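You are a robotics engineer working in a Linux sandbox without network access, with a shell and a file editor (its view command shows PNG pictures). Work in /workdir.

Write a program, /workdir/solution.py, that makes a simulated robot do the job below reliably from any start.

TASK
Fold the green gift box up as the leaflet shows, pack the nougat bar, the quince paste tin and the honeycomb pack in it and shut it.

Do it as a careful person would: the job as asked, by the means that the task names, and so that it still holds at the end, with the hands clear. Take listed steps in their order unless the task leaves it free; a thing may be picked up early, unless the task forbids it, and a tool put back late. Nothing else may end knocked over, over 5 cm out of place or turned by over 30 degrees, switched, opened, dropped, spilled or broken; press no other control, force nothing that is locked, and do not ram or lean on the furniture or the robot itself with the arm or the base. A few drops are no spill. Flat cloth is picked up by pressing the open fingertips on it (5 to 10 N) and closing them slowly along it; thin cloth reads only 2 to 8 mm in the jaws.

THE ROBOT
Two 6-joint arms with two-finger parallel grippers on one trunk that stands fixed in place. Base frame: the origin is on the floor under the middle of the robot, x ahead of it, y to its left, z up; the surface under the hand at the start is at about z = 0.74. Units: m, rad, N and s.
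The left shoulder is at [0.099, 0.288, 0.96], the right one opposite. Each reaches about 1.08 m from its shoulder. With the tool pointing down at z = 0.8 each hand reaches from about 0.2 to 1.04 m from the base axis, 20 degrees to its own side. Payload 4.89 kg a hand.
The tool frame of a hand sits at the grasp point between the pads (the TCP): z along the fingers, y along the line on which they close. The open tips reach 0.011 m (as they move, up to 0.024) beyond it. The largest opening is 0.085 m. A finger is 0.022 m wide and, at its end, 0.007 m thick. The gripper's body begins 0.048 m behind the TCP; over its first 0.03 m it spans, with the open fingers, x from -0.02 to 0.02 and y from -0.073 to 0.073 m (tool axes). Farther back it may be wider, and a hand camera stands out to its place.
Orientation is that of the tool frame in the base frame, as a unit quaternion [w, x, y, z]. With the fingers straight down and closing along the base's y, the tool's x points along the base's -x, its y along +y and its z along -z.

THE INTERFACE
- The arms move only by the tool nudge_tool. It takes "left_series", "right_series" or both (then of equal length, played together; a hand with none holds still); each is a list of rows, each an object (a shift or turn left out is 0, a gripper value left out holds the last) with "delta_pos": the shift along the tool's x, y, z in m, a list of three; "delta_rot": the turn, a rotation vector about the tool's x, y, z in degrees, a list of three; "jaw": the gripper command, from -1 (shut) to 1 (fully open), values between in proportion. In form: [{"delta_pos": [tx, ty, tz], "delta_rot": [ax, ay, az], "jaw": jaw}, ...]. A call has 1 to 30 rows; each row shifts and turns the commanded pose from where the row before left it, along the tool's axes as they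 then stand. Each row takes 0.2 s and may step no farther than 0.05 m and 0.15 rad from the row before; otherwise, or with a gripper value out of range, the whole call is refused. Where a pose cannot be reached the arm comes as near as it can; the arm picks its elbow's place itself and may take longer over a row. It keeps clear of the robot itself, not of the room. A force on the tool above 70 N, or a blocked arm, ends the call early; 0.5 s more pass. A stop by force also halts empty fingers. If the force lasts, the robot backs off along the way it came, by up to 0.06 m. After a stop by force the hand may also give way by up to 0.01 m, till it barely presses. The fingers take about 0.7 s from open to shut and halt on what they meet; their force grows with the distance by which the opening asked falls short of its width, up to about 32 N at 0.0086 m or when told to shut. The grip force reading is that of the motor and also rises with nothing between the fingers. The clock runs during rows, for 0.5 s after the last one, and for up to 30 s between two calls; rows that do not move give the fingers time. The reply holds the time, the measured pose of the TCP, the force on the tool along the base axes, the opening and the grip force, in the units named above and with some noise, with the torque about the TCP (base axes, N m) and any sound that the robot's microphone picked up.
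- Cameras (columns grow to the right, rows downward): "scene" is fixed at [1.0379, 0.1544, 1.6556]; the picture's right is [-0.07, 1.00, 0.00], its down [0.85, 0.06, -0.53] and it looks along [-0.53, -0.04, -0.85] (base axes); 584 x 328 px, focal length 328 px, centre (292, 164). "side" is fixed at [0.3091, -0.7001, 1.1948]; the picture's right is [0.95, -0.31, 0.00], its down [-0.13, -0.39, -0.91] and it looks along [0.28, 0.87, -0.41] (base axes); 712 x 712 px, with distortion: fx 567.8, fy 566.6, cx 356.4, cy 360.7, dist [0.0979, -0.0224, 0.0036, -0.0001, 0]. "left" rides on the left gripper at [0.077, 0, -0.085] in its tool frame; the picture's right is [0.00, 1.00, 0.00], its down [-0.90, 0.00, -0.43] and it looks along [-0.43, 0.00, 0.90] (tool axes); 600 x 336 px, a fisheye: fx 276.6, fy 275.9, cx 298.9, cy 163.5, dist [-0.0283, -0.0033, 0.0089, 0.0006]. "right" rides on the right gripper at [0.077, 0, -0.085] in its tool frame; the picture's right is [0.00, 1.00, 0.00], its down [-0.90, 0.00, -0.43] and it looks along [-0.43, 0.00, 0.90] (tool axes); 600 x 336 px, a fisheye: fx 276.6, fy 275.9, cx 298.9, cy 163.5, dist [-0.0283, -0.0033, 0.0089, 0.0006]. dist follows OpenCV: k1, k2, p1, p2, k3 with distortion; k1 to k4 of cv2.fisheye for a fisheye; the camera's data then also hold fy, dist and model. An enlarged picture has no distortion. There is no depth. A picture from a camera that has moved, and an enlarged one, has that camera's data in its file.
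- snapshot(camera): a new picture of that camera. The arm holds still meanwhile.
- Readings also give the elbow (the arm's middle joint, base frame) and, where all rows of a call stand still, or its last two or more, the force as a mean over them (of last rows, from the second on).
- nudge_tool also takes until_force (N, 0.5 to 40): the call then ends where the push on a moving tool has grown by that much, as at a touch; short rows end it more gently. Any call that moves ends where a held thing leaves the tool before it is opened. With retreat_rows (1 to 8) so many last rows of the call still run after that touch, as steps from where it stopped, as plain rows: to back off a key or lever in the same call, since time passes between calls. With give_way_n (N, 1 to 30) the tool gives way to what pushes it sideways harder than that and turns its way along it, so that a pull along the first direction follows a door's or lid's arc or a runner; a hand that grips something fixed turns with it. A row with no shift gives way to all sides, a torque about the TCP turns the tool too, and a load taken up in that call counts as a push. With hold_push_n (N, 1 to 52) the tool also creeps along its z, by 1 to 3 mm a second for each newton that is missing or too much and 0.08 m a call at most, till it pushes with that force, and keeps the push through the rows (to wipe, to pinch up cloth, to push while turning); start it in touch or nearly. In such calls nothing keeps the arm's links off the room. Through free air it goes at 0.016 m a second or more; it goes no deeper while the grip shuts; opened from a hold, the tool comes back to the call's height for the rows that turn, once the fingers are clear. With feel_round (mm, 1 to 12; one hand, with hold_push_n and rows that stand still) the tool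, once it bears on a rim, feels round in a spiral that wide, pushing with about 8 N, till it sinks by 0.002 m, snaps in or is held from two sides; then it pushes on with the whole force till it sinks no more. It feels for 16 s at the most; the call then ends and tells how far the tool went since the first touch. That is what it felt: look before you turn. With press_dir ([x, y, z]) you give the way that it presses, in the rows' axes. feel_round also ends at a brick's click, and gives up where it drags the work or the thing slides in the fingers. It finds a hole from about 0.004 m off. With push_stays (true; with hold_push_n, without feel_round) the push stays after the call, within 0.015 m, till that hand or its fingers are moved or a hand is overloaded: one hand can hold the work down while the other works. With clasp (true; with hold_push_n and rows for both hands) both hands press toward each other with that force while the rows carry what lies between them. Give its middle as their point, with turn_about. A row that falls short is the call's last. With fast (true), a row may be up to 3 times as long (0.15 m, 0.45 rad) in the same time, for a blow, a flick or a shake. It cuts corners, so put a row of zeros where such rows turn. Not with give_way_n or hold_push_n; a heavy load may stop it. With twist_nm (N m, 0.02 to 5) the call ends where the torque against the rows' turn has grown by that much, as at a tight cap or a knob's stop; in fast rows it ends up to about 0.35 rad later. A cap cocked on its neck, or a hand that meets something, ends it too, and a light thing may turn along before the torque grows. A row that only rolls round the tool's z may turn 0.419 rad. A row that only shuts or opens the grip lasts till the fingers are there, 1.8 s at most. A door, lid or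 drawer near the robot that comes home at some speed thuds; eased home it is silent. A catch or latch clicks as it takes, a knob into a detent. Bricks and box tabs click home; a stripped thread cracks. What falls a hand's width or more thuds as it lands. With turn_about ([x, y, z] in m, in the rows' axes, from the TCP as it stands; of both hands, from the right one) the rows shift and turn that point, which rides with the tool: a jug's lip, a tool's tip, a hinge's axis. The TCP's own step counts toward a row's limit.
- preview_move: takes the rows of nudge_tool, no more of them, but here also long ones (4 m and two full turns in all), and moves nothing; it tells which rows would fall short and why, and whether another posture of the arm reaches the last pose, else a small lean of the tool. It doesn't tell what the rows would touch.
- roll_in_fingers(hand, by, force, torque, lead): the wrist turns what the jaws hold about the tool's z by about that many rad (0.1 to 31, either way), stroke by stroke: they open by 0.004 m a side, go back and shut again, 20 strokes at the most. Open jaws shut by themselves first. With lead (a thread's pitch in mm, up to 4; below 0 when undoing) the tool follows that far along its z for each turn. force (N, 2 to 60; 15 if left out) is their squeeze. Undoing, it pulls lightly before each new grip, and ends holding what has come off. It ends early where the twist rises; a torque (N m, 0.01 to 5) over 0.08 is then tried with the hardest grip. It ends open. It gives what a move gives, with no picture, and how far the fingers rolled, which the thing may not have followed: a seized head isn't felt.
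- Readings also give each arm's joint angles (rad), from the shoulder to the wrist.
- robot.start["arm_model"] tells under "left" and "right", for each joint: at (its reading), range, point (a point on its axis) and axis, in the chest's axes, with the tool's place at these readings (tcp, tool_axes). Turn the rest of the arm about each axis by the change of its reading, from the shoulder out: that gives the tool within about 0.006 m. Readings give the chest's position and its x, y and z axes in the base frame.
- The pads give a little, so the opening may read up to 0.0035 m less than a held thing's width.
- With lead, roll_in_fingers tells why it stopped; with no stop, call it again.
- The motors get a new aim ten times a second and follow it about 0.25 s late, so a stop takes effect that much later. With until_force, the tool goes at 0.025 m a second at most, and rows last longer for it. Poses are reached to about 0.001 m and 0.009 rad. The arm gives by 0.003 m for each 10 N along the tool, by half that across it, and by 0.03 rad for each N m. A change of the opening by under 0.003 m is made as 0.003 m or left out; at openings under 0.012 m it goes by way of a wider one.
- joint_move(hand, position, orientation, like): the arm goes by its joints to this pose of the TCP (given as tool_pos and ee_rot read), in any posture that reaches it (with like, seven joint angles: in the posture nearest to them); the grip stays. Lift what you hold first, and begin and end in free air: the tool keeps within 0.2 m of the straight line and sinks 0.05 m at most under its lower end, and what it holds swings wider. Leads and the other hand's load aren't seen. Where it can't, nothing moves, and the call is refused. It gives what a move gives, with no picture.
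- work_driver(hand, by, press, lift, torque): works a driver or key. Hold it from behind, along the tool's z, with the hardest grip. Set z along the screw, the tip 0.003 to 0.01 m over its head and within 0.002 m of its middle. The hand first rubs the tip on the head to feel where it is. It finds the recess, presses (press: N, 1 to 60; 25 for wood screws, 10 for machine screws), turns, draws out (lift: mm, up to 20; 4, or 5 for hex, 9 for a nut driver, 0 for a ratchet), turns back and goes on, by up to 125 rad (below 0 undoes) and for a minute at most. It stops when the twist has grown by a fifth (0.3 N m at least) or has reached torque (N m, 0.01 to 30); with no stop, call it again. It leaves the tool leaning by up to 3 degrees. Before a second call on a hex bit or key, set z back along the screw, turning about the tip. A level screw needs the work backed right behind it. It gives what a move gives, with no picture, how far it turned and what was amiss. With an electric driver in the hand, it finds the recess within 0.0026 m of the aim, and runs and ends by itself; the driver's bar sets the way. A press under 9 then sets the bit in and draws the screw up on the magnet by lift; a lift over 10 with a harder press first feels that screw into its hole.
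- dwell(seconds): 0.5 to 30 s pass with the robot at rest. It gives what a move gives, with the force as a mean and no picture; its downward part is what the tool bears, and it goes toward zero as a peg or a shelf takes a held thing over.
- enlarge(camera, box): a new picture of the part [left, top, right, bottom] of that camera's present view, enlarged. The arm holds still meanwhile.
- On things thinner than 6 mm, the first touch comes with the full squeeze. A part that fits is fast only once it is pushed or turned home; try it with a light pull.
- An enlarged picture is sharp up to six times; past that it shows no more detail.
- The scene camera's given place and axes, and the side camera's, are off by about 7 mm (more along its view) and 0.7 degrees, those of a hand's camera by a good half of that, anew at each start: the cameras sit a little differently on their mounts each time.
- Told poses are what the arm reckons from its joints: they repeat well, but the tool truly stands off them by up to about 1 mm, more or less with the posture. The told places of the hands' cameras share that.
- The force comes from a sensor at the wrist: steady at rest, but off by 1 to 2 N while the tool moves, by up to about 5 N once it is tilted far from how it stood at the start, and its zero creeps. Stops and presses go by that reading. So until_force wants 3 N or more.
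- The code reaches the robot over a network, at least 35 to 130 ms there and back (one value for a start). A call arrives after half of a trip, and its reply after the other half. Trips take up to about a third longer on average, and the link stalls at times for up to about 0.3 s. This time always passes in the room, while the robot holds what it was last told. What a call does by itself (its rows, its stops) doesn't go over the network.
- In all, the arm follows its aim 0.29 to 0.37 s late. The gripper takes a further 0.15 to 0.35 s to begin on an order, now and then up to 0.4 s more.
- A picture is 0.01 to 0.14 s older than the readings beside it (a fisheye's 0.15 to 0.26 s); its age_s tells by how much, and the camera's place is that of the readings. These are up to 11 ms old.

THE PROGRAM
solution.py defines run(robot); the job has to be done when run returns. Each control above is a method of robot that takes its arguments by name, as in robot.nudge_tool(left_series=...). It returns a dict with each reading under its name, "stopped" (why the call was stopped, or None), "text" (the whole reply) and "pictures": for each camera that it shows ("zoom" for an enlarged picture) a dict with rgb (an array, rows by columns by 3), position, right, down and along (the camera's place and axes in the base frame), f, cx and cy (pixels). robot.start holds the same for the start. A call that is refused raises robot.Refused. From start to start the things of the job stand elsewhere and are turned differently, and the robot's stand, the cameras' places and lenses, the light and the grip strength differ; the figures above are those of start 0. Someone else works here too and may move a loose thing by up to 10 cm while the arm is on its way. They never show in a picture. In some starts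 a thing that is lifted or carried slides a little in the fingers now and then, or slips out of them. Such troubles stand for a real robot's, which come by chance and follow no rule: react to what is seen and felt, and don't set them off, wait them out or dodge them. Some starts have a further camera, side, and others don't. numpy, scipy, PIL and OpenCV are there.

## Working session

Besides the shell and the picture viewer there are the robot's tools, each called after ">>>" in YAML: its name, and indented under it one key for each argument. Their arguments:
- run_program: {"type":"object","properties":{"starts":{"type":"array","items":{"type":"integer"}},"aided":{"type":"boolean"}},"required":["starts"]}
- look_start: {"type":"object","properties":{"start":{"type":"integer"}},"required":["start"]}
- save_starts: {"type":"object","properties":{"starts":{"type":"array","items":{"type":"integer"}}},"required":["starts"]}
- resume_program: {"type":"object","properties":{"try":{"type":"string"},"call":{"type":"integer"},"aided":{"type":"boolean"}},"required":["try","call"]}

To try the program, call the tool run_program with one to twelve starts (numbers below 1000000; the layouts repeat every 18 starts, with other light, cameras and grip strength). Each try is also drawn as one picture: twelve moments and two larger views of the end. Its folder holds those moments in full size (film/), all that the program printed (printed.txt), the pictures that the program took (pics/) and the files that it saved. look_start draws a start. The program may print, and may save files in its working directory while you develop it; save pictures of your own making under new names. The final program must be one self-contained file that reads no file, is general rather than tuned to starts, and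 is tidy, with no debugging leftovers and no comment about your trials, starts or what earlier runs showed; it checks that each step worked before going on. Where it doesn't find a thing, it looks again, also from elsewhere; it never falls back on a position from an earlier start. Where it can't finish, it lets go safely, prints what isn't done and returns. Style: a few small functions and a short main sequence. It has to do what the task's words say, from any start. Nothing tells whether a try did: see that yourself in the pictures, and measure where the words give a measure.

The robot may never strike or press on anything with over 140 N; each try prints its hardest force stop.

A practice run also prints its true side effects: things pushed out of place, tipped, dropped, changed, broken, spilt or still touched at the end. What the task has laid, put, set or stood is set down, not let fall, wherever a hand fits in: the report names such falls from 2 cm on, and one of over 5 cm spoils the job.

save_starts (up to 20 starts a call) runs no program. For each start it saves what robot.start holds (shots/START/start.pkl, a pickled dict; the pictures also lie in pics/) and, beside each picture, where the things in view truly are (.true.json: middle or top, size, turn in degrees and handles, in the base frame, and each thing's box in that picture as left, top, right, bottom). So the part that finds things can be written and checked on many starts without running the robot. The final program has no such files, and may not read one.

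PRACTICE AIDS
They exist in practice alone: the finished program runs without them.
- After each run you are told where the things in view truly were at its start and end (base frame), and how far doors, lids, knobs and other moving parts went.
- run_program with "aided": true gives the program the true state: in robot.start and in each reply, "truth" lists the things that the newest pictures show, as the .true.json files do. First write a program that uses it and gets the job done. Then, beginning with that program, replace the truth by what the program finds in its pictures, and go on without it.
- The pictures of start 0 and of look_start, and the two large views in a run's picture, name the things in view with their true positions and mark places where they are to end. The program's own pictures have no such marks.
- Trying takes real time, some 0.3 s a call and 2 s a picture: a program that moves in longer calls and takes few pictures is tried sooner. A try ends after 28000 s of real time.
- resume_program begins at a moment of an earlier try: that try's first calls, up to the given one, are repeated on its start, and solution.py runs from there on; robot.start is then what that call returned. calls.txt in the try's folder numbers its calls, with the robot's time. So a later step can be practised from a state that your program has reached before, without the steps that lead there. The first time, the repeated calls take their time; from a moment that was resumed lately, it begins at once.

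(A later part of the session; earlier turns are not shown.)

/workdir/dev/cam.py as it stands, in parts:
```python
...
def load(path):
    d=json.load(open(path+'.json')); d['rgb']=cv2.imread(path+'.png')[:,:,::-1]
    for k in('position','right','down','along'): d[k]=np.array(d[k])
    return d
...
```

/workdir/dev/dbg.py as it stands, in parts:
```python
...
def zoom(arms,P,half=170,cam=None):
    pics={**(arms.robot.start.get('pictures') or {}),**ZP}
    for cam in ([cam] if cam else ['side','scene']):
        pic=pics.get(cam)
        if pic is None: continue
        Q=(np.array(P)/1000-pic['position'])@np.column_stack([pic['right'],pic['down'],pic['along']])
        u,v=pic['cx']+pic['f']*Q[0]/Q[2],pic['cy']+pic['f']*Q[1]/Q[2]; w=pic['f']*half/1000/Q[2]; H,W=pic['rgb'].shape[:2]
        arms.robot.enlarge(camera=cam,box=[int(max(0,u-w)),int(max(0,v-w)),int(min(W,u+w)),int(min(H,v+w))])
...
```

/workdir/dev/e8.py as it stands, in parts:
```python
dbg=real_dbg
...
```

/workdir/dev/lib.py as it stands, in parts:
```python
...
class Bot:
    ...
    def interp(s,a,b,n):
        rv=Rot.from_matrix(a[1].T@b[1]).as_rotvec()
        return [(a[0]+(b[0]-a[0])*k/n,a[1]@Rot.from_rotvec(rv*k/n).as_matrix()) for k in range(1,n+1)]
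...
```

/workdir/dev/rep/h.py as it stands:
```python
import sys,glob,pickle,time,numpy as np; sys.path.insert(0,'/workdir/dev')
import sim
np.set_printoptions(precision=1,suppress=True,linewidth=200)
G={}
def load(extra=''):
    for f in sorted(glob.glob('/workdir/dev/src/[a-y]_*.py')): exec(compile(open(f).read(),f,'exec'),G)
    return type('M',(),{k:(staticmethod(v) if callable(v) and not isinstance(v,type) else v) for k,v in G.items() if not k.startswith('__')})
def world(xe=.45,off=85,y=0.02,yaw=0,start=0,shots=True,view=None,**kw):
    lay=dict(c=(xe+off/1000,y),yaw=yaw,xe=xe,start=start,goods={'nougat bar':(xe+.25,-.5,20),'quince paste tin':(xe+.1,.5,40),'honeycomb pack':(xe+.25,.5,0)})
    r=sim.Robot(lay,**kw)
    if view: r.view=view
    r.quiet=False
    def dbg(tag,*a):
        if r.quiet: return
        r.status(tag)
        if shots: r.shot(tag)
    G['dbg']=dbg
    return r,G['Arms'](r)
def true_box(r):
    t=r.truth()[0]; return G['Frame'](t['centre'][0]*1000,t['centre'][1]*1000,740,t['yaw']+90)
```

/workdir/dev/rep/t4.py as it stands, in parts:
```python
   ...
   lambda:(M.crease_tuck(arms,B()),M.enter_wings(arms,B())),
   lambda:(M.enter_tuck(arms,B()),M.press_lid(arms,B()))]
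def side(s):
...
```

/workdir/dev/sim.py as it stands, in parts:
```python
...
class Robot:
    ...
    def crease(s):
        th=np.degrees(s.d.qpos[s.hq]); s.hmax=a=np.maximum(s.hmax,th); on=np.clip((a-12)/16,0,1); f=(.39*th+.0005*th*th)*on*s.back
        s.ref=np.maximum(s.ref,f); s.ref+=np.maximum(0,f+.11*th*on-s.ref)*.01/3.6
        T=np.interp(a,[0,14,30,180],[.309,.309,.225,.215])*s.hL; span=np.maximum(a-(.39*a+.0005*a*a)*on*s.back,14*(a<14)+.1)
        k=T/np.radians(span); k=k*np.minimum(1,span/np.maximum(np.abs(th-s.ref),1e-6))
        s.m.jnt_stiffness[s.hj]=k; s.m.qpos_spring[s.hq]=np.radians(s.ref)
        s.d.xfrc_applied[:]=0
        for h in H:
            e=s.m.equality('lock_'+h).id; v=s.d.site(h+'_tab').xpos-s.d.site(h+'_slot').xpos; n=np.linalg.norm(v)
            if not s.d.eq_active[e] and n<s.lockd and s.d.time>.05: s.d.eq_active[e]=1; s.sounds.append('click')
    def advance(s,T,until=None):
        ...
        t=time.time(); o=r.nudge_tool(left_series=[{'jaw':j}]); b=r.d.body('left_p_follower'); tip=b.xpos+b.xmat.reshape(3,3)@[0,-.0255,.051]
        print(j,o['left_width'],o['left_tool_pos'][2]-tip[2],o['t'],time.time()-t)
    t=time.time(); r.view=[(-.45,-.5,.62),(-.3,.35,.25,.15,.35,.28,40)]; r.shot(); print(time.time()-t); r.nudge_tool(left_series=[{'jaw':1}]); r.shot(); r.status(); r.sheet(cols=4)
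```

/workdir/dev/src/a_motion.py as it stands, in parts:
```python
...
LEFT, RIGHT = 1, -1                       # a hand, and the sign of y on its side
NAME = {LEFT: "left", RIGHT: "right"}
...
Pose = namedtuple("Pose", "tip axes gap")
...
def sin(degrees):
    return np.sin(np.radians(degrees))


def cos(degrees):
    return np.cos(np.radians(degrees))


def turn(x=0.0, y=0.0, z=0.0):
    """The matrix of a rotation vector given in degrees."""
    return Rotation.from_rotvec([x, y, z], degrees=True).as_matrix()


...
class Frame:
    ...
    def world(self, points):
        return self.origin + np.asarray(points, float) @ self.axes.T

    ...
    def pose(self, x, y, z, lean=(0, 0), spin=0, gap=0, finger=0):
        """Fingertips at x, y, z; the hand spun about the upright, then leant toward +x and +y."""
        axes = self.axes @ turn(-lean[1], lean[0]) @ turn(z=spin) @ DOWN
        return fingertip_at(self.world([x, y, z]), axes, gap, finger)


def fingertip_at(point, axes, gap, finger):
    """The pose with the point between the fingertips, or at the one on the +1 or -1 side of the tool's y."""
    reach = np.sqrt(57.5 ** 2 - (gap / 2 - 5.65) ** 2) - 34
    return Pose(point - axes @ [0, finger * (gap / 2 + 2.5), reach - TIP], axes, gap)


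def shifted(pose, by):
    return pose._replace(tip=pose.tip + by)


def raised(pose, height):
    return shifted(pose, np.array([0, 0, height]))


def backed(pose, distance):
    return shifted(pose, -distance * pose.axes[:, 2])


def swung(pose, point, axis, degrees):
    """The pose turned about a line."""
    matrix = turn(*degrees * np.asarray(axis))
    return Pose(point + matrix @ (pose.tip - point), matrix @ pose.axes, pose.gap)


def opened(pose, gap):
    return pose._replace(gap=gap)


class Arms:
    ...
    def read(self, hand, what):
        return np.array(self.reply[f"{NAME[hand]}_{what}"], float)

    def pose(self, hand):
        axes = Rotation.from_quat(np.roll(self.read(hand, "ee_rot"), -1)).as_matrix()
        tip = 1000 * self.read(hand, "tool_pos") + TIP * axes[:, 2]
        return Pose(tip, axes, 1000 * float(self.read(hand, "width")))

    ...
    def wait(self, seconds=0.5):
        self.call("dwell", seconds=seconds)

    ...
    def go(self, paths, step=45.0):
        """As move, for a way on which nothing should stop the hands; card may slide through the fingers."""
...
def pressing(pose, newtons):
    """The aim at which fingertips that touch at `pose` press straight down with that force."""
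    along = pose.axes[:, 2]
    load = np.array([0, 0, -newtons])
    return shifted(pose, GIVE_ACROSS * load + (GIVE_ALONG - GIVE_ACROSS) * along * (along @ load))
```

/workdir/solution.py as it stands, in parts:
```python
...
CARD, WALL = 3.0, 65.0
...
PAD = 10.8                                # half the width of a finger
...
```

View /workdir/pics/rep.png

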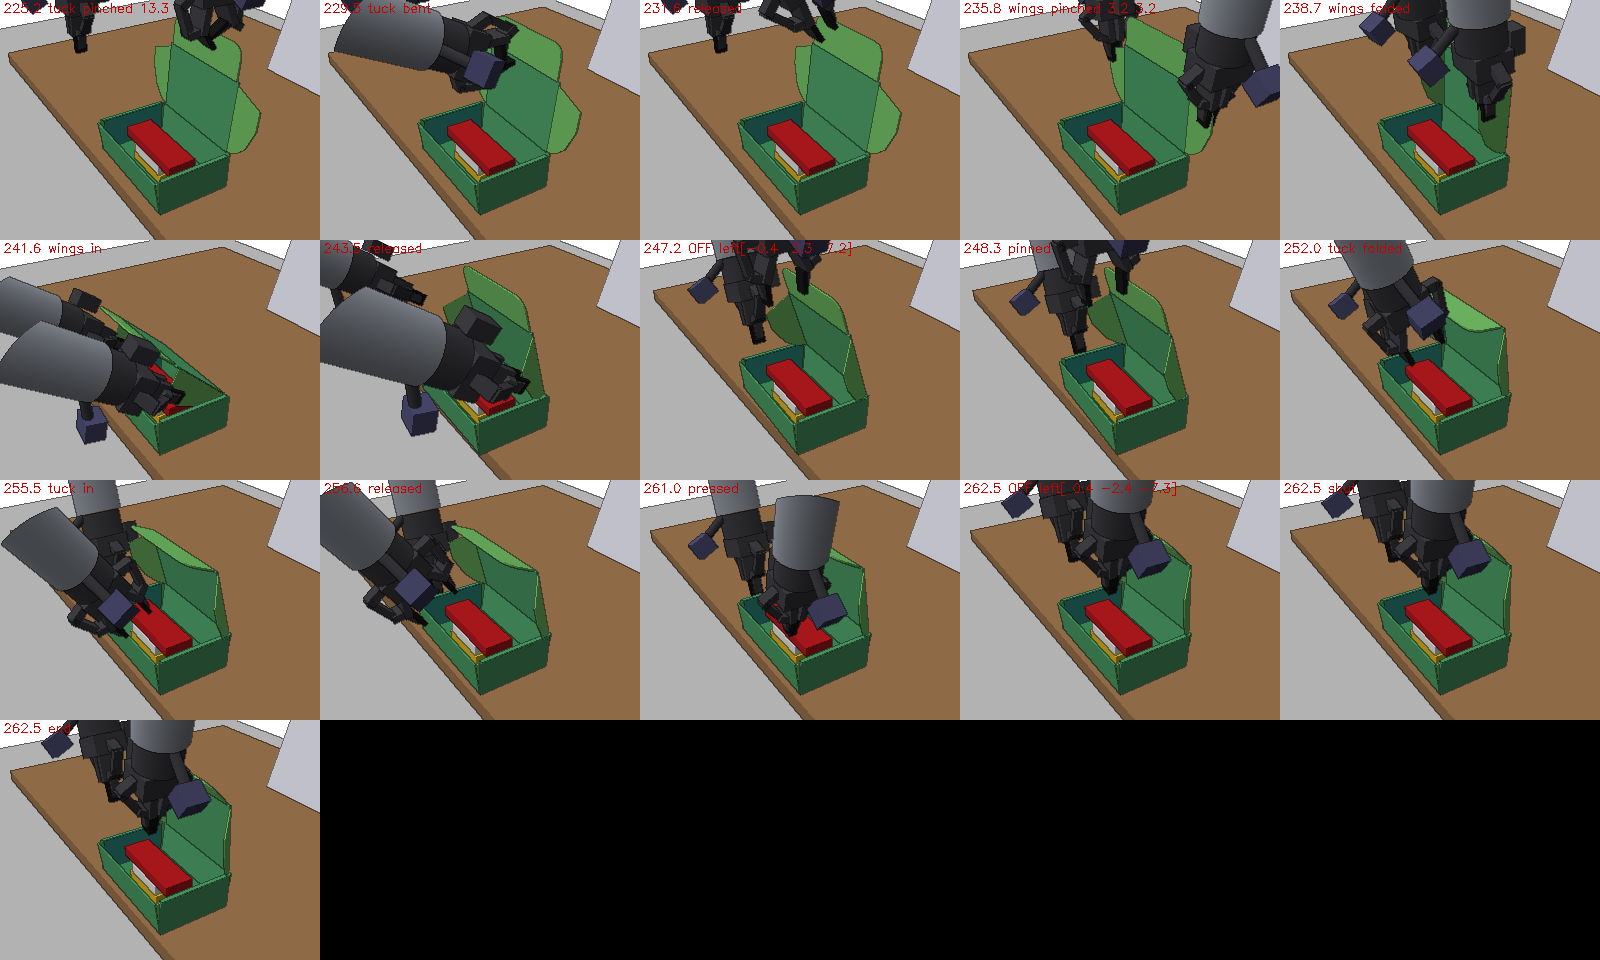

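```bash
cd /workdir/dev; cat > src/e_lid.py <<'E'
LID_HINGE = np.array([68.5, 0.0, 66.5])   # the crease between back wall and lid
LID, WING_Y = 129.8, 97.4                 # the lid's length, and where its wings join it
WINGS_IN = 42                             # the lid's angle at which its wings are well inside the walls


def on_lid(box, angle, along, below=0.0, y=0.0):
    """A point of the lid, which has come down from upright by that angle."""
    return box.world(LID_HINGE + turn(y=-angle) @ [-below, y, along])


def let_go(arms, hand, gap):
    """Opens the jaws and gives them time; returns the hand's pose."""
    loose = opened(arms.aim[hand], gap)
    arms.go({hand: [loose] * 3})
    return loose


def crease_tuck(arms, box):
    """Pinches the tuck flap of the upright lid and bends it so far that it stays folded."""
    def holding(fold, angle=-2):
        grip = Pose(on_lid(box, 0, LID + 26, y=-30), box.pose(0, 0, 0, spin=90).axes, 0)
        grip = swung(grip, on_lid(box, 0, LID), box.axes[:, 1], -fold)
        return swung(grip, on_lid(box, 0, 0), box.axes[:, 1], -angle)

    arms.go({RIGHT: [raised(opened(holding(0), 70), 55), opened(holding(0), 70)]})
    arms.go({RIGHT: [holding(0)] * 3})
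    dbg(f'tuck pinched {arms.pose(RIGHT).gap:.1f}')
    arms.go({RIGHT: [holding(fold, np.interp(fold, [60, 128], [-2, -11])) for fold in range(8, 129, 8)]})
    arms.wait(3)
    dbg('tuck bent')
    arms.go({RIGHT: [holding(fold, np.interp(fold, [72, 128], [-2, -11])) for fold in range(120, 71, -8)]})
    loose = backed(let_go(arms, RIGHT, 30), 55)
    arms.go({RIGHT: [loose, shifted(loose, box.axes @ [0, -150, 0])]})
    dbg('released')


def enter_wings(arms, box):
    """Both hands pinch a wing, fold it in and bring the lid down till the wings are between the side walls."""
    def holding(side, fold=0, angle=-2):
        grip = Pose(on_lid(box, 0, 80, y=side * (WING_Y + 30)), box.pose(0, 0, 0, (0, side * 45), -90 * side).axes, 0)
        grip = swung(grip, on_lid(box, 0, 0, y=side * WING_Y), [0, 0, side], fold)
        return swung(grip, on_lid(box, 0, 0), box.axes[:, 1], -angle)

    arms.go({side: [backed(opened(holding(side), 50), 70), opened(holding(side), 50)] for side in NAME})
    arms.go({side: [holding(side)] * 3 for side in NAME})
    dbg(f'wings pinched {arms.pose(RIGHT).gap:.1f} {arms.pose(LEFT).gap:.1f}')
    arms.go({side: [holding(side, fold) for fold in range(8, 97, 8)] for side in NAME})
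    dbg('wings folded')
    arms.go({side: [holding(side, 96, angle) for angle in range(2, WINGS_IN + 1, 4)] for side in NAME})
    dbg('wings in')


def lid_pusher(box, angle, above=0.0, along=85):
    """The right hand's fingertips on top of the lid."""
    axes = box.pose(0, 0, 0, (np.interp(angle, [40, 90], [22, 8]), -12)).axes
    return Pose(on_lid(box, angle, along, -CARD / 2 - above, -35) - PAD * axes[:, 0], axes, 0)


def tuck_pusher(box, angle, fold, radius, out=0.0):
    """The left hand's fingertips on the outer face of the tuck flap."""
    axes = box.pose(0, 0, 0, (-np.interp(angle + fold, [115, 180], [5, 50]), 12)).axes
    face = CARD / 2 + out
    point = on_lid(box, angle, LID + radius * cos(fold) + face * sin(fold), radius * sin(fold) - face * cos(fold), 35)
    return Pose(point + PAD * axes[:, 0], axes, 0)


def enter_tuck(arms, box):
    """One hand after the other leaves its wing; one brings the lid down, the other guides the tuck flap in."""
    def leave(hand):
        clear = backed(let_go(arms, hand, 16), 55)
        return [clear, shifted(clear, box.axes @ [0, hand * 90, 30])]

    arms.go({RIGHT: [*leave(RIGHT), box.pose(0, -170, 220, (0, -15)), lid_pusher(box, WINGS_IN, 45), lid_pusher(box, WINGS_IN, 8)]})
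    arms.go({RIGHT: [lid_pusher(box, WINGS_IN)]}, step=5)
    dbg('on lid')
    arms.go({LEFT: [*leave(LEFT), box.pose(-70, 170, 200, (-15, 12)), tuck_pusher(box, WINGS_IN, 70, 44, 45), tuck_pusher(box, WINGS_IN, 70, 44, 10)]})
    dbg('at tuck')
    steps = [(WINGS_IN, 72, 44), (44, 82, 44), (47, 92, 44), (50, 100, 44), (54, 108, 44), (58, 112, 44), (62, 112, 43), (66, 112, 40), (70, 110, 34), (74, 106, 27)]
    arms.go({LEFT: [tuck_pusher(box, *step) for step in steps], RIGHT: [lid_pusher(box, step[0]) for step in steps]}, step=6)
    dbg('tuck in')
    arms.go({LEFT: [backed(arms.aim[LEFT], 30), box.pose(-90, 150, 170, (-15, 12))]}, step=25)
    dbg('released')


def press_lid(arms, box):
    arms.go({RIGHT: [lid_pusher(box, angle) for angle in (78, 82, 86, 90)] + [pressing(lid_pusher(box, 90), 12)]}, step=4)
    dbg('pressed')
    arms.go({RIGHT: [lid_pusher(box, 90, 10), lid_pusher(box, 90, 80)]}, step=20)
    arms.wait(2)
    dbg('shut')
E
python3 - <<'E'
p='/workdir/dev/sim.py'; s=open(p).read()
s=s.replace("        s.d.xfrc_applied[:]=0\n","""        s.d.xfrc_applied[:]=0
        if any(s.d.eq_active[s.m.equality('lock_'+h).id] for h in H):
            for j in s.hj[:2]: s.m.jnt_stiffness[j]=15; s.m.qpos_spring[s.m.jnt_qposadr[j]]=np.radians(88)
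""")
open(p,'w').write(s)
E
cd rep; cat > f.sh <<'E'
cut -c1-400 | sed 's/LFE=.*LIW=[0-9]*//; s/RFE=.*RIW=[0-9]*//; s/quince paste tin~box [0-9.]*,*//; s/LOCKl LOCKr//' | grep -v 'touch: *$'
E
time python3 t4.py 0.45 7 9 "[(-.15,-.65,.3,-.03,0,.06,42)]" 2>&1 | sh f.sh
```

```text
[225s] tuck pinched 3.2 | FW=88 BW=88   | box [0.5393, 0.022, 0.7415] -1.0 0.0 
     touch:  R_bracket~TF 1.3, R_pad~TF 57.1
[232s] tuck bent | FW=88 BW=88 lid=1 TF=119   | box [0.5612, 0.0218, 0.7415] -0.9 0.0 
     touch:  R_pad~TF 80.4
     near: R_link~TF 7, R_knuckle~TF 8
     WARN {'low right fore': [0.492, -0.079, 0.716], 'low right w1': [0.415, 0.021, 0.716], 'reach right': (np.float64(0.057), [0.588, -0.015, 0.912], [0.66, 1.28, 1.49, 4.76, 2.16, -1.92]), 'low right w2': [0.415, 0.021, 0.716]}
[237s] released | FW=88 BW=88 TF=65   | box [0.5595, 0.0219, 0.7415] -1.3 0.0 
     touch:  R_pad~TF 54.2
     WARN {'reach right': (np.float64(0.018), [0.583, -0.015, 0.917], [0.68, 1.21, 1.59, 4.76, 2.22, -1.85]), 'low right fore': [0.429, -0.097, 0.802], 'low right w1': [0.429, -0.097, 0.802]}
[242s] wings pinched 3.2 3.2 | FW=88 BW=88 TF=64   | box [0.5593, 0.0219, 0.7415] -1.3 0.0 
     touch:  L_pad~LLW 55.0, R_pad~RLW 78.1
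[245s] wings folded | FW=88 BW=88 TF=63  LLW=96  RLW=96 | box [0.5589, 0.0219, 0.7415] -1.3 0.0 
     touch:  L_pad~LLW 59.2, R_pad~RLW 63.1
     near: L_link~LLW 6, L_knuckle~LLW 7, R_link~RLW 6, R_knuckle~RLW 7
[247s] wings in | FW=88 BW=89 lid=43 TF=63  LLW=96  RLW=96 | box [0.5603, 0.0219, 0.7415] -1.3 0.0 
     touch:  L_pad~LLW 57.9, R_pad~RLW 58.2
     near: L_link~LLW 6, L_knuckle~LLW 7, R_link~RLW 6, R_knuckle~RLW 7
[254s] on lid | FW=88 BW=89 lid=44 TF=63  LLW=96  RLW=88 | box [0.5601, 0.0218, 0.7415] -0.7 0.0 
     touch:  L_pad~LLW 61.0, R_pad~RLW 57.8, R_pad~lid 3.1
     near: L_link~LLW 5, L_knuckle~LLW 7, R_link~RLW 5, R_knuckle~RLW 7
     WARN {'self right w3 fore': [0.63, 1.02, 2.28, 4.76, 2.29, 0.12], 'low right w1': [0.22, -0.152, 0.84], 'low right w2': [0.22, -0.152, 0.84], 'reach right': (np.float64(0.013), [0.47, -0.154, 0.88], [0.63, 1.02, 2.28, 4.76, 2.29, 0.12])}
[260s] at tuck | FW=88 BW=89 lid=42 TF=63  LLW=88  RLW=88 | box [0.5571, 0.0196, 0.7415] -0.2 0.0 
     touch:  R_pad~lid 2.0, L_pad~LLW 57.9, L_pad~TF 0.1
     near: L_link~LLW 5, L_knuckle~LLW 7
     WARN {'self left w3 fore': [0.62, 1.08, 2.24, 4.76, 2.24, 0.11], 'low left w1': [0.221, 0.205, 0.839], 'reach left': (np.float64(0.004), [0.478, 0.202, 0.89], [0.4, 0.92, 2.49, 4.76, 1.99, 0.17]), 'low left w2': [0.221, 0.205, 0.839]}
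[265s] tuck in | FW=84 BW=88 lid=75 TF=112  LLW=88  RLW=88 | box [0.5583, 0.0194, 0.7417] -1.1 0.3 
     touch:  R_pad~lid 10.1, L_pad~TF 6.6, L_pad~FW 28.7
[267s] released | FW=88 BW=88 lid=75 TF=97  LLW=88  RLW=88 | box [0.554, 0.0215, 0.7415] -0.5 0.0 
     touch: L_pad~FW 19.4, L_pad~TF 6.7,  R_pad~lid 6.5
[270s] pressed | FW=88 BW=89 lid=94 TF=86  LLW=89  RLW=89 | box [0.5502, 0.0205, 0.7414] -1.6 0.0 
     touch:  R_pad~lid 18.0
[273s] shut | FW=88 BW=88 lid=94 TF=86  LLW=89  RLW=89 | box [0.5502, 0.0205, 0.7415] -1.6 0.0 
     touch:  R_pad~lid 1.3
[273s] end | FW=88 BW=88 lid=94 TF=86  LLW=89  RLW=89 | box [0.5502, 0.0205, 0.7415] -1.6 0.0 
real	0m16.176s
user	0m15.978s
sys	0m0.146s
```

View /workdir/pics/rep.png

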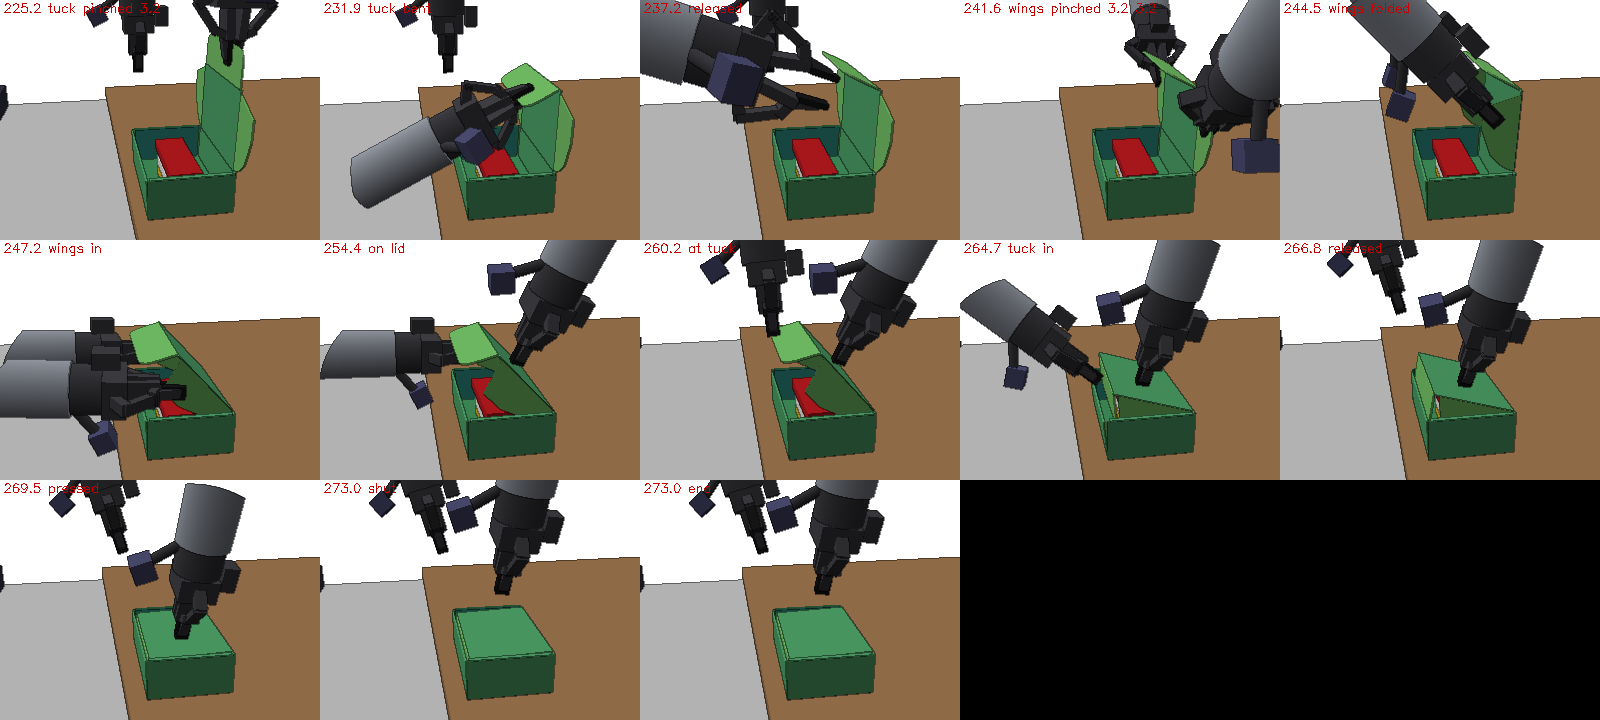

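```bash
cd /workdir/dev; python3 - <<'E'
p='src/e_lid.py'; s=open(p).read()
s=s.replace("WINGS_IN = 42 ","WINGS_IN = 38 ")
a=s.index("    def holding(fold, angle=-2):"); b=s.index("def enter_wings")
s=s[:a]+'''    def holding(fold):
        grip = Pose(on_lid(box, -2, LID + 26, y=-30), box.pose(0, 0, 0, (2, 0), 90).axes, 0)
        return swung(grip, on_lid(box, -2, LID), box.axes[:, 1], -fold)

    arms.go({RIGHT: [raised(opened(holding(0), 70), 55), opened(holding(0), 70)]})
    arms.go({RIGHT: [holding(0)] * 3})
    dbg(f'tuck pinched {arms.pose(RIGHT).gap:.1f}')
    arms.go({RIGHT: [holding(fold) for fold in range(8, 89, 8)]})
    arms.wait(3)
    dbg('tuck bent')
    arms.go({RIGHT: [holding(fold) for fold in range(80, 47, -8)]})
    loose = backed(let_go(arms, RIGHT, 30), 55)
    arms.go({RIGHT: [loose, shifted(loose, box.axes @ [0, -150, 0])]})
    dbg('released')


'''+s[b:]
s=s.replace("(0, side * 45), -90 * side)","(0, side * 38), -90 * side)").replace("on_lid(box, 0, 80, y=side * (WING_Y + 30))","on_lid(box, 0, 76, y=side * (WING_Y + 32))")
s=s.replace("""    axes = box.pose(0, 0, 0, (-np.interp(angle + fold, [115, 180], [5, 50]), 12)).axes
""","""    axes = box.pose(0, 0, 0, (-np.interp(angle + fold, [100, 180], [5, 48]), 8), -90).axes
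""").replace("return Pose(point + PAD * axes[:, 0], axes, 0)","return fingertip_at(point, axes, 0, 0)").replace("face = CARD / 2 + out","face = CARD / 2 + 3 + out")
s=s.replace("tuck_pusher(box, WINGS_IN, 70, 44, 45), tuck_pusher(box, WINGS_IN, 70, 44, 10)","tuck_pusher(box, WINGS_IN, 46, 44, 45), tuck_pusher(box, WINGS_IN, 46, 44, 10)")
s=s.replace("steps = [(WINGS_IN, 72, 44), (44, 82, 44), (47, 92, 44), (50, 100, 44), (54, 108, 44), (58, 112, 44), (62, 112, 43), (66, 112, 40), (70, 110, 34), (74, 106, 27)]",
"steps = [(WINGS_IN, fold, 44) for fold in range(50, 91, 10)] + [(42, 100, 44), (48, 108, 44), (56, 113, 44), (62, 113, 43), (66, 112, 40), (70, 110, 33), (73, 107, 27)]")
open(p,'w').write(s)
E
cd rep; time python3 t4.py 0.45 7 9 "[(-.15,-.65,.3,-.03,0,.06,42)]" 2>&1 | sh f.sh; python3 - <<'E'
import pickle,numpy as np
st=pickle.load(open('/workdir/shots/0/start.pkl','rb')); print(np.round(st['arm_model']['left']['range'],2).tolist()); print(np.round(st['arm_model']['right']['range'],2).tolist())
E
```

```text
[225s] tuck pinched 3.2 | FW=88 BW=88   | box [0.5393, 0.022, 0.7415] -1.0 0.0 
     touch:  R_bracket~TF 1.3, R_pad~TF 56.9
[231s] tuck bent | FW=88 BW=89 lid=8 TF=78   | box [0.5586, 0.0222, 0.7415] -1.0 0.0 
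     touch:  R_pad~TF 77.8
     near: R_link~TF 8, R_knuckle~TF 8
[236s] released | FW=88 BW=88 TF=41   | box [0.557, 0.0217, 0.7415] -1.3 0.0 
     touch:  R_pad~TF 55.0
     near: R_link~TF 7, R_knuckle~TF 8
[240s] wings pinched 3.2 3.2 | FW=88 BW=88 TF=40   | box [0.557, 0.0217, 0.7415] -1.3 0.0 
     touch:  L_pad~LLW 55.0, R_pad~RLW 55.0
[243s] wings folded | FW=88 BW=88 TF=40  LLW=96  RLW=96 | box [0.5563, 0.0217, 0.7415] -1.3 0.0 
     touch:  L_pad~LLW 58.5, R_pad~RLW 61.8
     near: L_link~LLW 5, L_knuckle~LLW 7, R_link~RLW 5, R_knuckle~RLW 7
[246s] wings in | FW=88 BW=89 lid=39 TF=40  LLW=96  RLW=96 | box [0.5576, 0.0217, 0.7415] -1.3 0.0 
     touch:  L_pad~LLW 57.9, R_pad~RLW 57.9
     near: L_link~LLW 4, L_knuckle~LLW 7, R_link~RLW 4, R_knuckle~RLW 7
[253s] on lid | FW=88 BW=89 lid=39 TF=39  LLW=96  RLW=87 | box [0.5582, 0.0218, 0.7415] -0.8 0.0 
     touch:  L_pad~LLW 59.2, R_pad~RLW 57.8, R_pad~lid 5.7
     near: L_link~LLW 4, L_knuckle~LLW 7, R_link~RLW 4, R_knuckle~RLW 7
     WARN {'low right w1': [0.215, -0.152, 0.86], 'low right w2': [0.215, -0.152, 0.86]}
[260s] at tuck | FW=88 BW=89 lid=37 TF=39  LLW=87  RLW=87 | box [0.5532, 0.0194, 0.7415] 0.3 0.0 
     touch:  R_pad~lid 3.8, L_pad~LLW 57.6
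     near: L_link~LLW 4, L_knuckle~LLW 7
     WARN {'low left w1': [0.223, 0.203, 0.859], 'low left w2': [0.223, 0.203, 0.859]}
[265s] tuck in | FW=88 BW=89 lid=78 TF=52  LLW=89  RLW=89 | box [0.58, 0.0147, 0.7415] -6.0 0.0 
     touch:  R_pad~lid 2.8, L_pad~TF 5.9
[269s] released | FW=88 BW=89 lid=78 TF=42  LLW=89  RLW=89 | box [0.5799, 0.0147, 0.7415] -6.0 0.0 
     touch:  R_pad~lid 1.8, L_pad~TF 0.6
[272s] pressed | FW=88 BW=89 lid=90 TF=20  LLW=89  RLW=89 | box [0.58, 0.0146, 0.7414] -6.0 0.0 
     touch:  R_pad~lid 30.0
[275s] shut | FW=88 BW=88 lid=76 TF=37  LLW=88  RLW=88 | box [0.58, 0.0146, 0.7415] -6.0 0.0 
     touch:  R_pad~lid 12.7
[275s] end | FW=88 BW=88 lid=76 TF=37  LLW=88  RLW=88 | box [0.58, 0.0146, 0.7415] -6.0 0.0 
[[-2.97, 2.97], [-1.66, 1.95], [0.0, 0.0], [0.03, 2.86], [-1.15, 4.76], [-2.97, 2.97], [-3.05, 3.05]]
[[-2.97, 2.97], [-1.66, 1.95], [0.0, 0.0], [0.03, 2.86], [-1.15, 4.76], [-2.97, 2.97], [-3.05, 3.05]]
real	0m15.751s
user	0m15.872s
sys	0m0.053s
```

```bash
cd /workdir/dev; cat > src/e_lid.py <<'E'
LID_HINGE = np.array([68.5, 0.0, 66.5])   # the crease between back wall and lid
LID, WING_Y = 129.8, 97.4                 # the lid's length, and where its wings join it
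WINGS_IN = 38                             # the lid's angle at which its wings are well inside the walls


def on_lid(box, angle, along, below=0.0, y=0.0):
    """A point of the lid, which has come down from upright by that angle."""
    return box.world(LID_HINGE + turn(y=-angle) @ [-below, y, along])


def let_go(arms, hand, gap):
    """Opens the jaws and gives them time; returns the hand's pose."""
    loose = opened(arms.aim[hand], gap)
    arms.go({hand: [loose] * 3})
    return loose


def pin_wall(arms, box, x, via=(), others=None):
    """The left hand holds the box down by the top of its left wall."""
    touch = box.pose(x, 115, 68.5, (0, 12), -90)
    arms.go({LEFT: [*via, backed(touch, 60), raised(touch, 9)], **(others or {})})
    arms.go({LEFT: [touch, pressing(touch, 22)]}, step=8)
    dbg('pinned')


def crease_tuck(arms, box):
    """Pinches the tuck flap of the upright lid and bends it so far that it stays half folded."""
    def holding(fold):
        grip = Pose(on_lid(box, 0, LID + 26, y=-30), box.pose(0, 0, 0, spin=90).axes, 0)
        grip = swung(grip, on_lid(box, 0, LID), box.axes[:, 1], -fold)
        return swung(grip, on_lid(box, 0, 0), box.axes[:, 1], np.interp(fold, [50, 96], [2, 10]))

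    pin_wall(arms, box, -15, others={RIGHT: [raised(opened(holding(0), 70), 55)]})
    arms.go({RIGHT: [opened(holding(0), 70)]})
    arms.go({RIGHT: [holding(0)] * 3})
    dbg(f'tuck pinched {arms.pose(RIGHT).gap:.1f}')
    arms.go({RIGHT: [holding(fold) for fold in range(8, 97, 8)]})
    arms.wait(3)
    dbg('tuck bent')
    arms.go({RIGHT: [holding(fold) for fold in range(88, 55, -8)]})
    loose = backed(let_go(arms, RIGHT, 30), 55)
    arms.go({RIGHT: [loose, shifted(loose, box.axes @ [0, -150, 0])], LEFT: [raised(arms.aim[LEFT], 20), box.pose(-15, 200, 170, (0, 25), -90)]})
    dbg('released')


def enter_wings(arms, box):
    """Both hands pinch a wing, fold it in and bring the lid down till the wings are between the side walls."""
    def holding(side, fold=0, angle=-2):
        grip = Pose(on_lid(box, 0, 72, y=side * (WING_Y + 33)), box.pose(0, 0, 0, (0, side * 34), -90 * side).axes, 0)
        grip = swung(grip, on_lid(box, 0, 0, y=side * WING_Y), [0, 0, side], fold)
        return swung(grip, on_lid(box, 0, 0), box.axes[:, 1], -angle)

    arms.go({side: [backed(opened(holding(side), 50), 70), opened(holding(side), 50)] for side in NAME})
    arms.go({side: [holding(side)] * 3 for side in NAME})
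    dbg(f'wings pinched {arms.pose(RIGHT).gap:.1f} {arms.pose(LEFT).gap:.1f}')
    arms.go({side: [holding(side, fold) for fold in range(8, 97, 8)] for side in NAME})
    dbg('wings folded')
    arms.go({side: [holding(side, 96, angle) for angle in range(2, WINGS_IN + 1, 4)] for side in NAME})
    dbg('wings in')


def on_tuck(box, angle, fold, radius):
    """A point on the outer face of the tuck flap."""
    face = CARD / 2
    return on_lid(box, angle, LID + radius * cos(fold) + face * sin(fold), radius * sin(fold) - face * cos(fold), -30)


def astride(box, angle, fold, radius=46, along=106):
    """The right hand with one fingertip on the lid and the other on its tuck flap."""
    rear, front = on_lid(box, angle, along, -CARD / 2, -30), on_tuck(box, angle, fold, radius)
    x, _, z = (rear - front) @ box.axes
    axes = box.pose(0, 0, 0, (-np.degrees(np.arctan2(z, x)), 0), 90).axes
    return fingertip_at((rear + front) / 2, axes, np.hypot(x, z) - 2, 0)


def shut_lid(arms, box):
    """The right hand takes the lid over from its wings, guides the tuck flap in and presses the lid home."""
    def leave(hand):
        clear = backed(let_go(arms, hand, 16), 50)
        return [clear, box.pose(-50, hand * 200, 190, (-25, hand * 15), -45 * hand)]

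    def pusher(angle, above=0.0):
        return fingertip_at(on_lid(box, angle, 104, -CARD / 2 - above, -30), box.pose(0, 0, 0, spin=90).axes, 80, -1)

    start = astride(box, WINGS_IN, 50)
    arms.go({RIGHT: [*leave(RIGHT), shifted(start, box.axes @ [0, -110, 50]), raised(start, 40), raised(start, 10)]})
    arms.go({RIGHT: [start]}, step=6)
    dbg('on lid')
    pin_wall(arms, box, 30, via=leave(LEFT))
    steps = [(WINGS_IN + fold / 5 - 10, fold) for fold in range(60, 111, 10)]
    steps += [(56, 114), (62, 114, 44, 100), (66, 113, 39, 98), (70, 111, 32, 98), (74, 108, 25, 100)]
    arms.go({RIGHT: [astride(box, *step) for step in steps]}, step=6)
    dbg('tuck in')
    arms.go({RIGHT: [pusher(75)]})
    dbg('upright')
    arms.go({RIGHT: [pusher(angle) for angle in (80, 85, 88)] + [pressing(pusher(88), 14)] * 2}, step=4)
    dbg('pressed')
    arms.go({RIGHT: [pusher(88, 10), pusher(88, 90)], LEFT: [raised(arms.aim[LEFT], 15), raised(arms.aim[LEFT], 90)]}, step=20)
    arms.wait(2)
    dbg('shut')
E
cd rep; sed -i 's/lambda:(M.enter_tuck(arms,B()),M.press_lid(arms,B()))/lambda:M.shut_lid(arms,B())/' t4.py; time python3 t4.py 0.45 7 9 "[(-.15,-.65,.3,-.03,0,.06,42)]" 2>&1 | sh f.sh
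```

```text
[226s] pinned | FW=88 BW=88   | box [0.542, 0.0188, 0.7414] 0.9 0.0 
     touch:  R_bracket~TF 2.3, R_pad~TF 0.6, L_pad~LWT 18.1
[228s] tuck pinched 3.4 | FW=88 BW=88 lid=1 TF=-1   | box [0.5417, 0.0185, 0.7415] 0.8 0.0 
     touch:  L_pad~LWT 17.6, R_pad~TF 55.4
[234s] tuck bent | FW=88 BW=87 lid=-4 TF=92   | box [0.5425, 0.0178, 0.7414] 1.1 0.0 
     touch:  R_pad~TF 69.6, L_pad~LWT 20.5
     near: R_link~TF 7, R_knuckle~TF 8
[239s] released | FW=88 BW=88 TF=51   | box [0.5426, 0.0173, 0.7415] 1.0 0.0 
     touch:  R_pad~TF 64.1, L_pad~LWT 16.9
     near: R_link~TF 7, R_knuckle~TF 8
[243s] wings pinched 3.2 3.2 | FW=88 BW=88 TF=50   | box [0.543, 0.0173, 0.7417] 1.0 0.1 
     touch:  L_pad~LLW 60.3, R_pad~RLW 62.3
[246s] wings folded | FW=88 BW=88 lid=-1 TF=49  LLW=96  RLW=96 | box [0.5413, 0.0171, 0.7415] 1.1 0.0 
     touch:  L_pad~LLW 68.5, R_pad~RLW 64.2
     near: L_link~LLW 2, L_knuckle~LLW 5, R_link~RLW 2, R_knuckle~RLW 5
[248s] wings in | FW=88 BW=89 lid=39 TF=49  LLW=96  RLW=96 | box [0.5424, 0.0173, 0.7415] 1.1 0.0 
     touch:  L_pad~LLW 58.1, R_pad~RLW 57.8
     near: L_link~LLW 2, L_knuckle~LLW 6, R_link~RLW 2, R_knuckle~RLW 6
[255s] on lid | FW=88 BW=89 lid=39 TF=51  LLW=96  RLW=87 | box [0.5437, 0.0175, 0.7415] 1.3 0.0 
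     touch:  L_pad~LLW 58.7, R_pad~RLW 55.9, R_pad~lid 4.6, R_pad~TF 0.7
     near: L_link~LLW 2, L_knuckle~LLW 6, R_link~RLW 2, R_knuckle~RLW 6
     WARN {'low right w1': [0.212, -0.092, 0.851], 'low right w2': [0.212, -0.092, 0.851]}
[262s] pinned | FW=88 BW=89 lid=38 TF=53  LLW=88  RLW=87 | box [0.5393, 0.0147, 0.7415] 2.2 0.0 
     touch:  R_pad~lid 3.2, L_pad~LLW 57.5, R_pad~TF 0.9, L_pad~LWT 15.9
     near: L_link~LLW 2, L_knuckle~LLW 6, L_palm~LLW 7
     WARN {'low left w1': [0.209, 0.115, 0.851], 'low left w2': [0.209, 0.115, 0.851]}
[267s] tuck in | FW=88 BW=89 lid=75 TF=112  LLW=89  RLW=88 | box [0.54, 0.0141, 0.7414] 2.2 0.0 
     touch:  R_pad~lid 9.5, R_pad~TF 7.7, L_pad~LWT 15.6
     near: L_palm~LLW 8, L_link~LLW 7
[268s] upright | FW=88 BW=89 lid=80 TF=96  LLW=89  RLW=89 | box [0.5398, 0.0139, 0.7415] 2.1 0.0 
     touch:  R_pad~lid 8.3, R_pad~TF 6.1, L_pad~LWT 14.8
[271s] pressed | FW=88 BW=88 lid=92 TF=88  LLW=89  RLW=89 | box [0.5397, 0.0136, 0.7415] 2.0 0.0 
     touch:  L_pad~LWT 25.5, R_pad~lid 3.6
[274s] shut | FW=88 BW=88 lid=92 TF=88  LLW=89  RLW=89 | box [0.5397, 0.0136, 0.7415] 2.0 0.0 
     touch:  L_pad~LWT 0.7
[274s] end | FW=88 BW=88 lid=92 TF=88  LLW=89  RLW=89 | box [0.5397, 0.0136, 0.7415] 2.0 0.0 
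real	0m16.265s
user	0m16.153s
sys	0m0.147s
```

View /workdir/pics/rep.png

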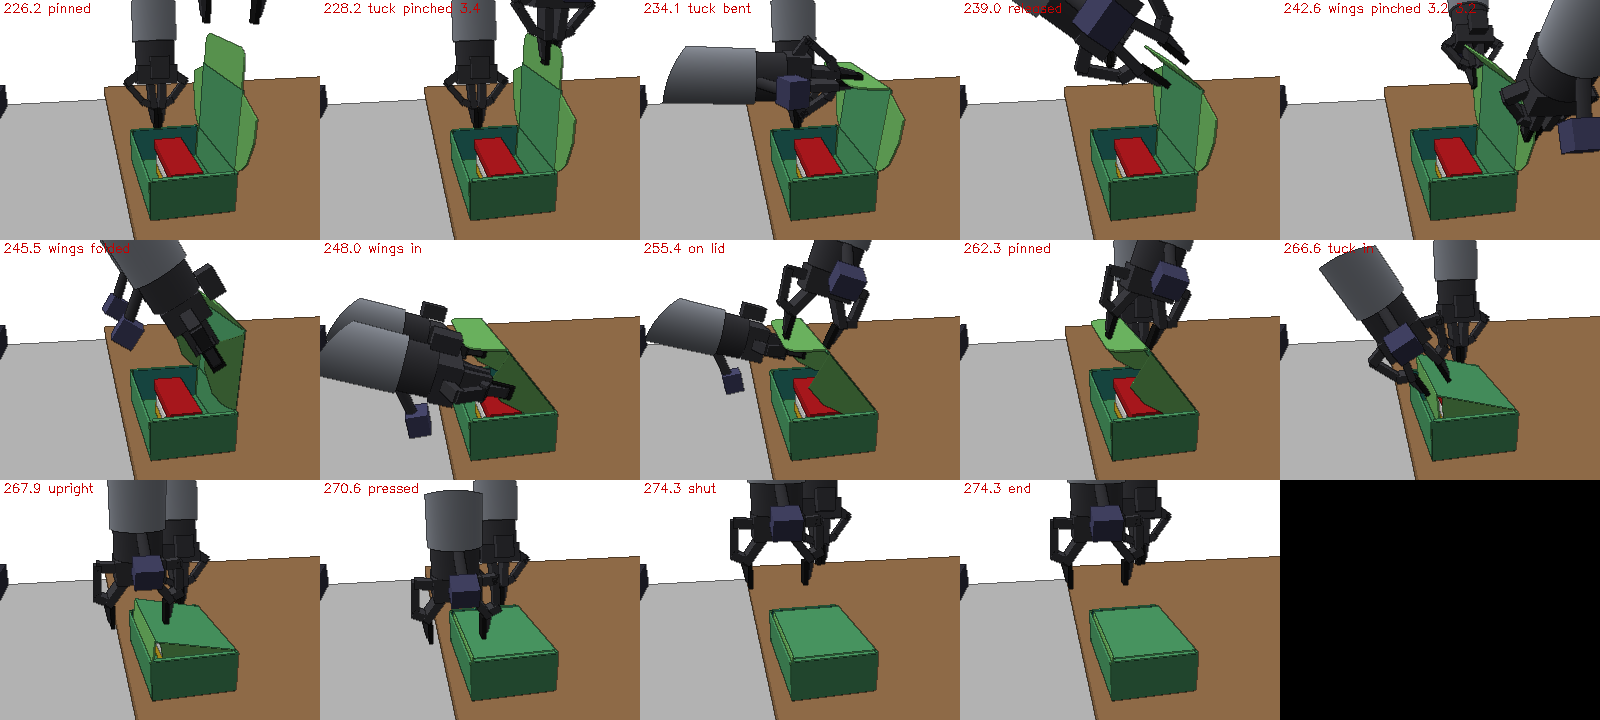

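```bash
cd /workdir; cat dev/cam.py; ls shots/0 shots/0/pics; python3 - <<'E'
import pickle,numpy as np,cv2
ims=[];hs=[]
for s in range(18):
    st=pickle.load(open(f'shots/{s}/start.pkl','rb')); P=st['pictures']
    im=cv2.resize(P['scene']['rgb'][:,:,::-1],(500,281)); cv2.putText(im,str(s),(5,20),0,.7,(0,0,255),2); ims.append(im)
    print(s,list(P),P['scene']['rgb'].shape,np.round(P['scene']['position'],2),round(P['scene']['f']),P['scene'].get('model'),np.round(st['left_tool_pos'],2),np.round(st['right_tool_pos'],2),P['left']['rgb'].shape,round(P['left']['f']),P['left'].get('model'))
print({k:v for k,v in P['left'].items() if k!='rgb'})
ims+=[np.zeros_like(im)]*2
cv2.imwrite('pics/all_scene.png',np.vstack([np.hstack(ims[i:i+4]) for i in range(0,20,4)]))
E
```

```text
import numpy as np, cv2, json
def load(path):
    d=json.load(open(path+'.json')); d['rgb']=cv2.imread(path+'.png')[:,:,::-1]
    for k in('position','right','down','along'): d[k]=np.array(d[k])
    return d
def project(pic,P):
    Q=(np.asarray(P,float)-pic['position'])@np.column_stack([pic['right'],pic['down'],pic['along']])
    x,y,z=Q[...,0],Q[...,1],Q[...,2]
    m=pic.get('model'); k=pic.get('dist')
    if m=='fisheye':
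        r=np.hypot(x,y)+1e-12; t=np.arctan2(r,z); t2=t*t
        d=t*(1+t2*(k[0]+t2*(k[1]+t2*(k[2]+t2*k[3]))))/r; u,v=x*d,y*d; bad=t>1.3
    else:
        bad=z<0.01; z=np.maximum(z,0.01); u,v=x/z,y/z
        if m=='radial':
            r2=u*u+v*v; bad=bad|(r2>1.5); d=1+r2*(k[0]+r2*(k[1]+r2*k[4]))
            u,v=u*d+2*k[2]*u*v+k[3]*(r2+2*u*u),v*d+k[2]*(r2+2*v*v)+2*k[3]*u*v
    out=np.stack([pic['cx']+pic['f']*u,pic['cy']+pic.get('fy',pic['f'])*v],-1)
    out[bad]=-1e4
    return out
shots/0:
pics
start.pkl

shots/0/pics:
000_left.json
000_left.png
000_left.true.json
000_right.json
000_right.png
000_right.true.json
000_scene.json
000_scene.png
000_scene.true.json
000_side.json
000_side.png
000_side.true.json
0 ['scene', 'right', 'left', 'side'] (328, 584, 3) [1.04 0.15 1.66] 328 None [0.6  0.44 1.05] [ 0.56 -0.05  1.04] (336, 600, 3) 277 fisheye
1 ['scene', 'right', 'left', 'side'] (328, 584, 3) [ 0.63 -0.76  1.64] 314 None [0.66 0.36 1.07] [ 0.53 -0.17  1.  ] (336, 600, 3) 277 fisheye
2 ['scene', 'right', 'left', 'side'] (328, 584, 3) [1.35 0.29 1.48] 381 None [0.67 0.28 1.07] [ 0.68 -0.31  1.02] (336, 600, 3) 277 fisheye
3 ['scene', 'right', 'left', 'side'] (328, 584, 3) [ 0.35 -1.21  1.53] 451 None [0.62 0.28 1.03] [ 0.72 -0.28  0.99] (336, 600, 3) 277 fisheye
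4 ['scene', 'right', 'left', 'side'] (328, 584, 3) [ 1.15 -0.23  1.69] 365 None [0.64 0.42 1.07] [ 0.66 -0.14  0.98] (336, 600, 3) 277 fisheye
5 ['scene', 'right', 'left', 'side'] (328, 584, 3) [-0.12 -0.9   1.53] 451 None [0.56 0.2  0.98] [ 0.72 -0.31  0.99] (336, 600, 3) 277 fisheye
6 ['scene', 'right', 'left', 'side'] (328, 584, 3) [ 0.46 -0.76  1.41] 349 None [0.51 0.22 1.07] [ 0.54 -0.15  1.01] (336, 600, 3) 277 fisheye
7 ['scene', 'right', 'left', 'side'] (328, 584, 3) [ 0.26 -0.67  1.49] 447 None [0.53 0.3  1.04] [ 0.54 -0.14  1.05] (336, 600, 3) 277 fisheye
8 ['scene', 'right', 'left', 'side'] (328, 584, 3) [ 0.31 -1.12  1.66] 451 None [0.64 0.29 0.98] [ 0.65 -0.28  1.05] (336, 600, 3) 277 fisheye
9 ['scene', 'right', 'left', 'side'] (328, 584, 3) [-0.11 -0.72  2.33] 451 None [0.59 0.29 1.03] [ 0.62 -0.32  1.03] (336, 600, 3) 277 fisheye
10 ['scene', 'right', 'left', 'side'] (328, 584, 3) [ 0.99 -0.58  1.63] 338 None [0.63 0.31 1.04] [ 0.54 -0.16  1.02] (336, 600, 3) 277 fisheye
11 ['scene', 'right', 'left', 'side'] (328, 584, 3) [ 0.64 -0.87  1.43] 335 None [0.63 0.24 0.98] [ 0.56 -0.28  1.03] (336, 600, 3) 277 fisheye
12 ['scene', 'right', 'left', 'side'] (328, 584, 3) [1.43 0.35 1.53] 394 None [0.65 0.36 1.07] [ 0.61 -0.26  1.05] (336, 600, 3) 277 fisheye
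13 ['scene', 'right', 'left', 'side'] (328, 584, 3) [0.48 0.78 1.37] 328 None [0.56 0.31 1.03] [ 0.55 -0.13  1.04] (336, 600, 3) 277 fisheye
14 ['scene', 'right', 'left', 'side'] (328, 584, 3) [ 0.43 -0.64  1.4 ] 451 None [0.55 0.4  1.06] [ 0.55 -0.1   1.07] (336, 600, 3) 277 fisheye
15 ['scene', 'right', 'left', 'side'] (328, 584, 3) [ 0.3  -0.69  1.44] 402 None [0.59 0.37 1.08] [ 0.59 -0.16  1.06] (336, 600, 3) 277 fisheye
16 ['scene', 'right', 'left', 'side'] (328, 584, 3) [1.14 0.23 1.68] 377 None [0.46 0.38 1.03] [ 0.56 -0.04  1.  ] (336, 600, 3) 277 fisheye
17 ['scene', 'right', 'left', 'side'] (328, 584, 3) [ 0.3  -0.72  1.38] 384 None [0.64 0.48 1.02] [ 0.64 -0.21  1.03] (336, 600, 3) 277 fisheye
{'position': array([0.5594, 0.4788, 1.1043]), 'right': array([0.004 , 1.    , 0.0015]), 'down': array([ 0.9032, -0.0042,  0.4292]), 'along': array([ 4.292e-01, -3.000e-04, -9.032e-01]), 'f': 276.6, 'cx': 298.9, 'cy': 163.5, 'fy': 275.9, 'dist': array([-0.0283, -0.0033,  0.0089,  0.0006]), 'model': 'fisheye', 'age_s': 0.223}
```

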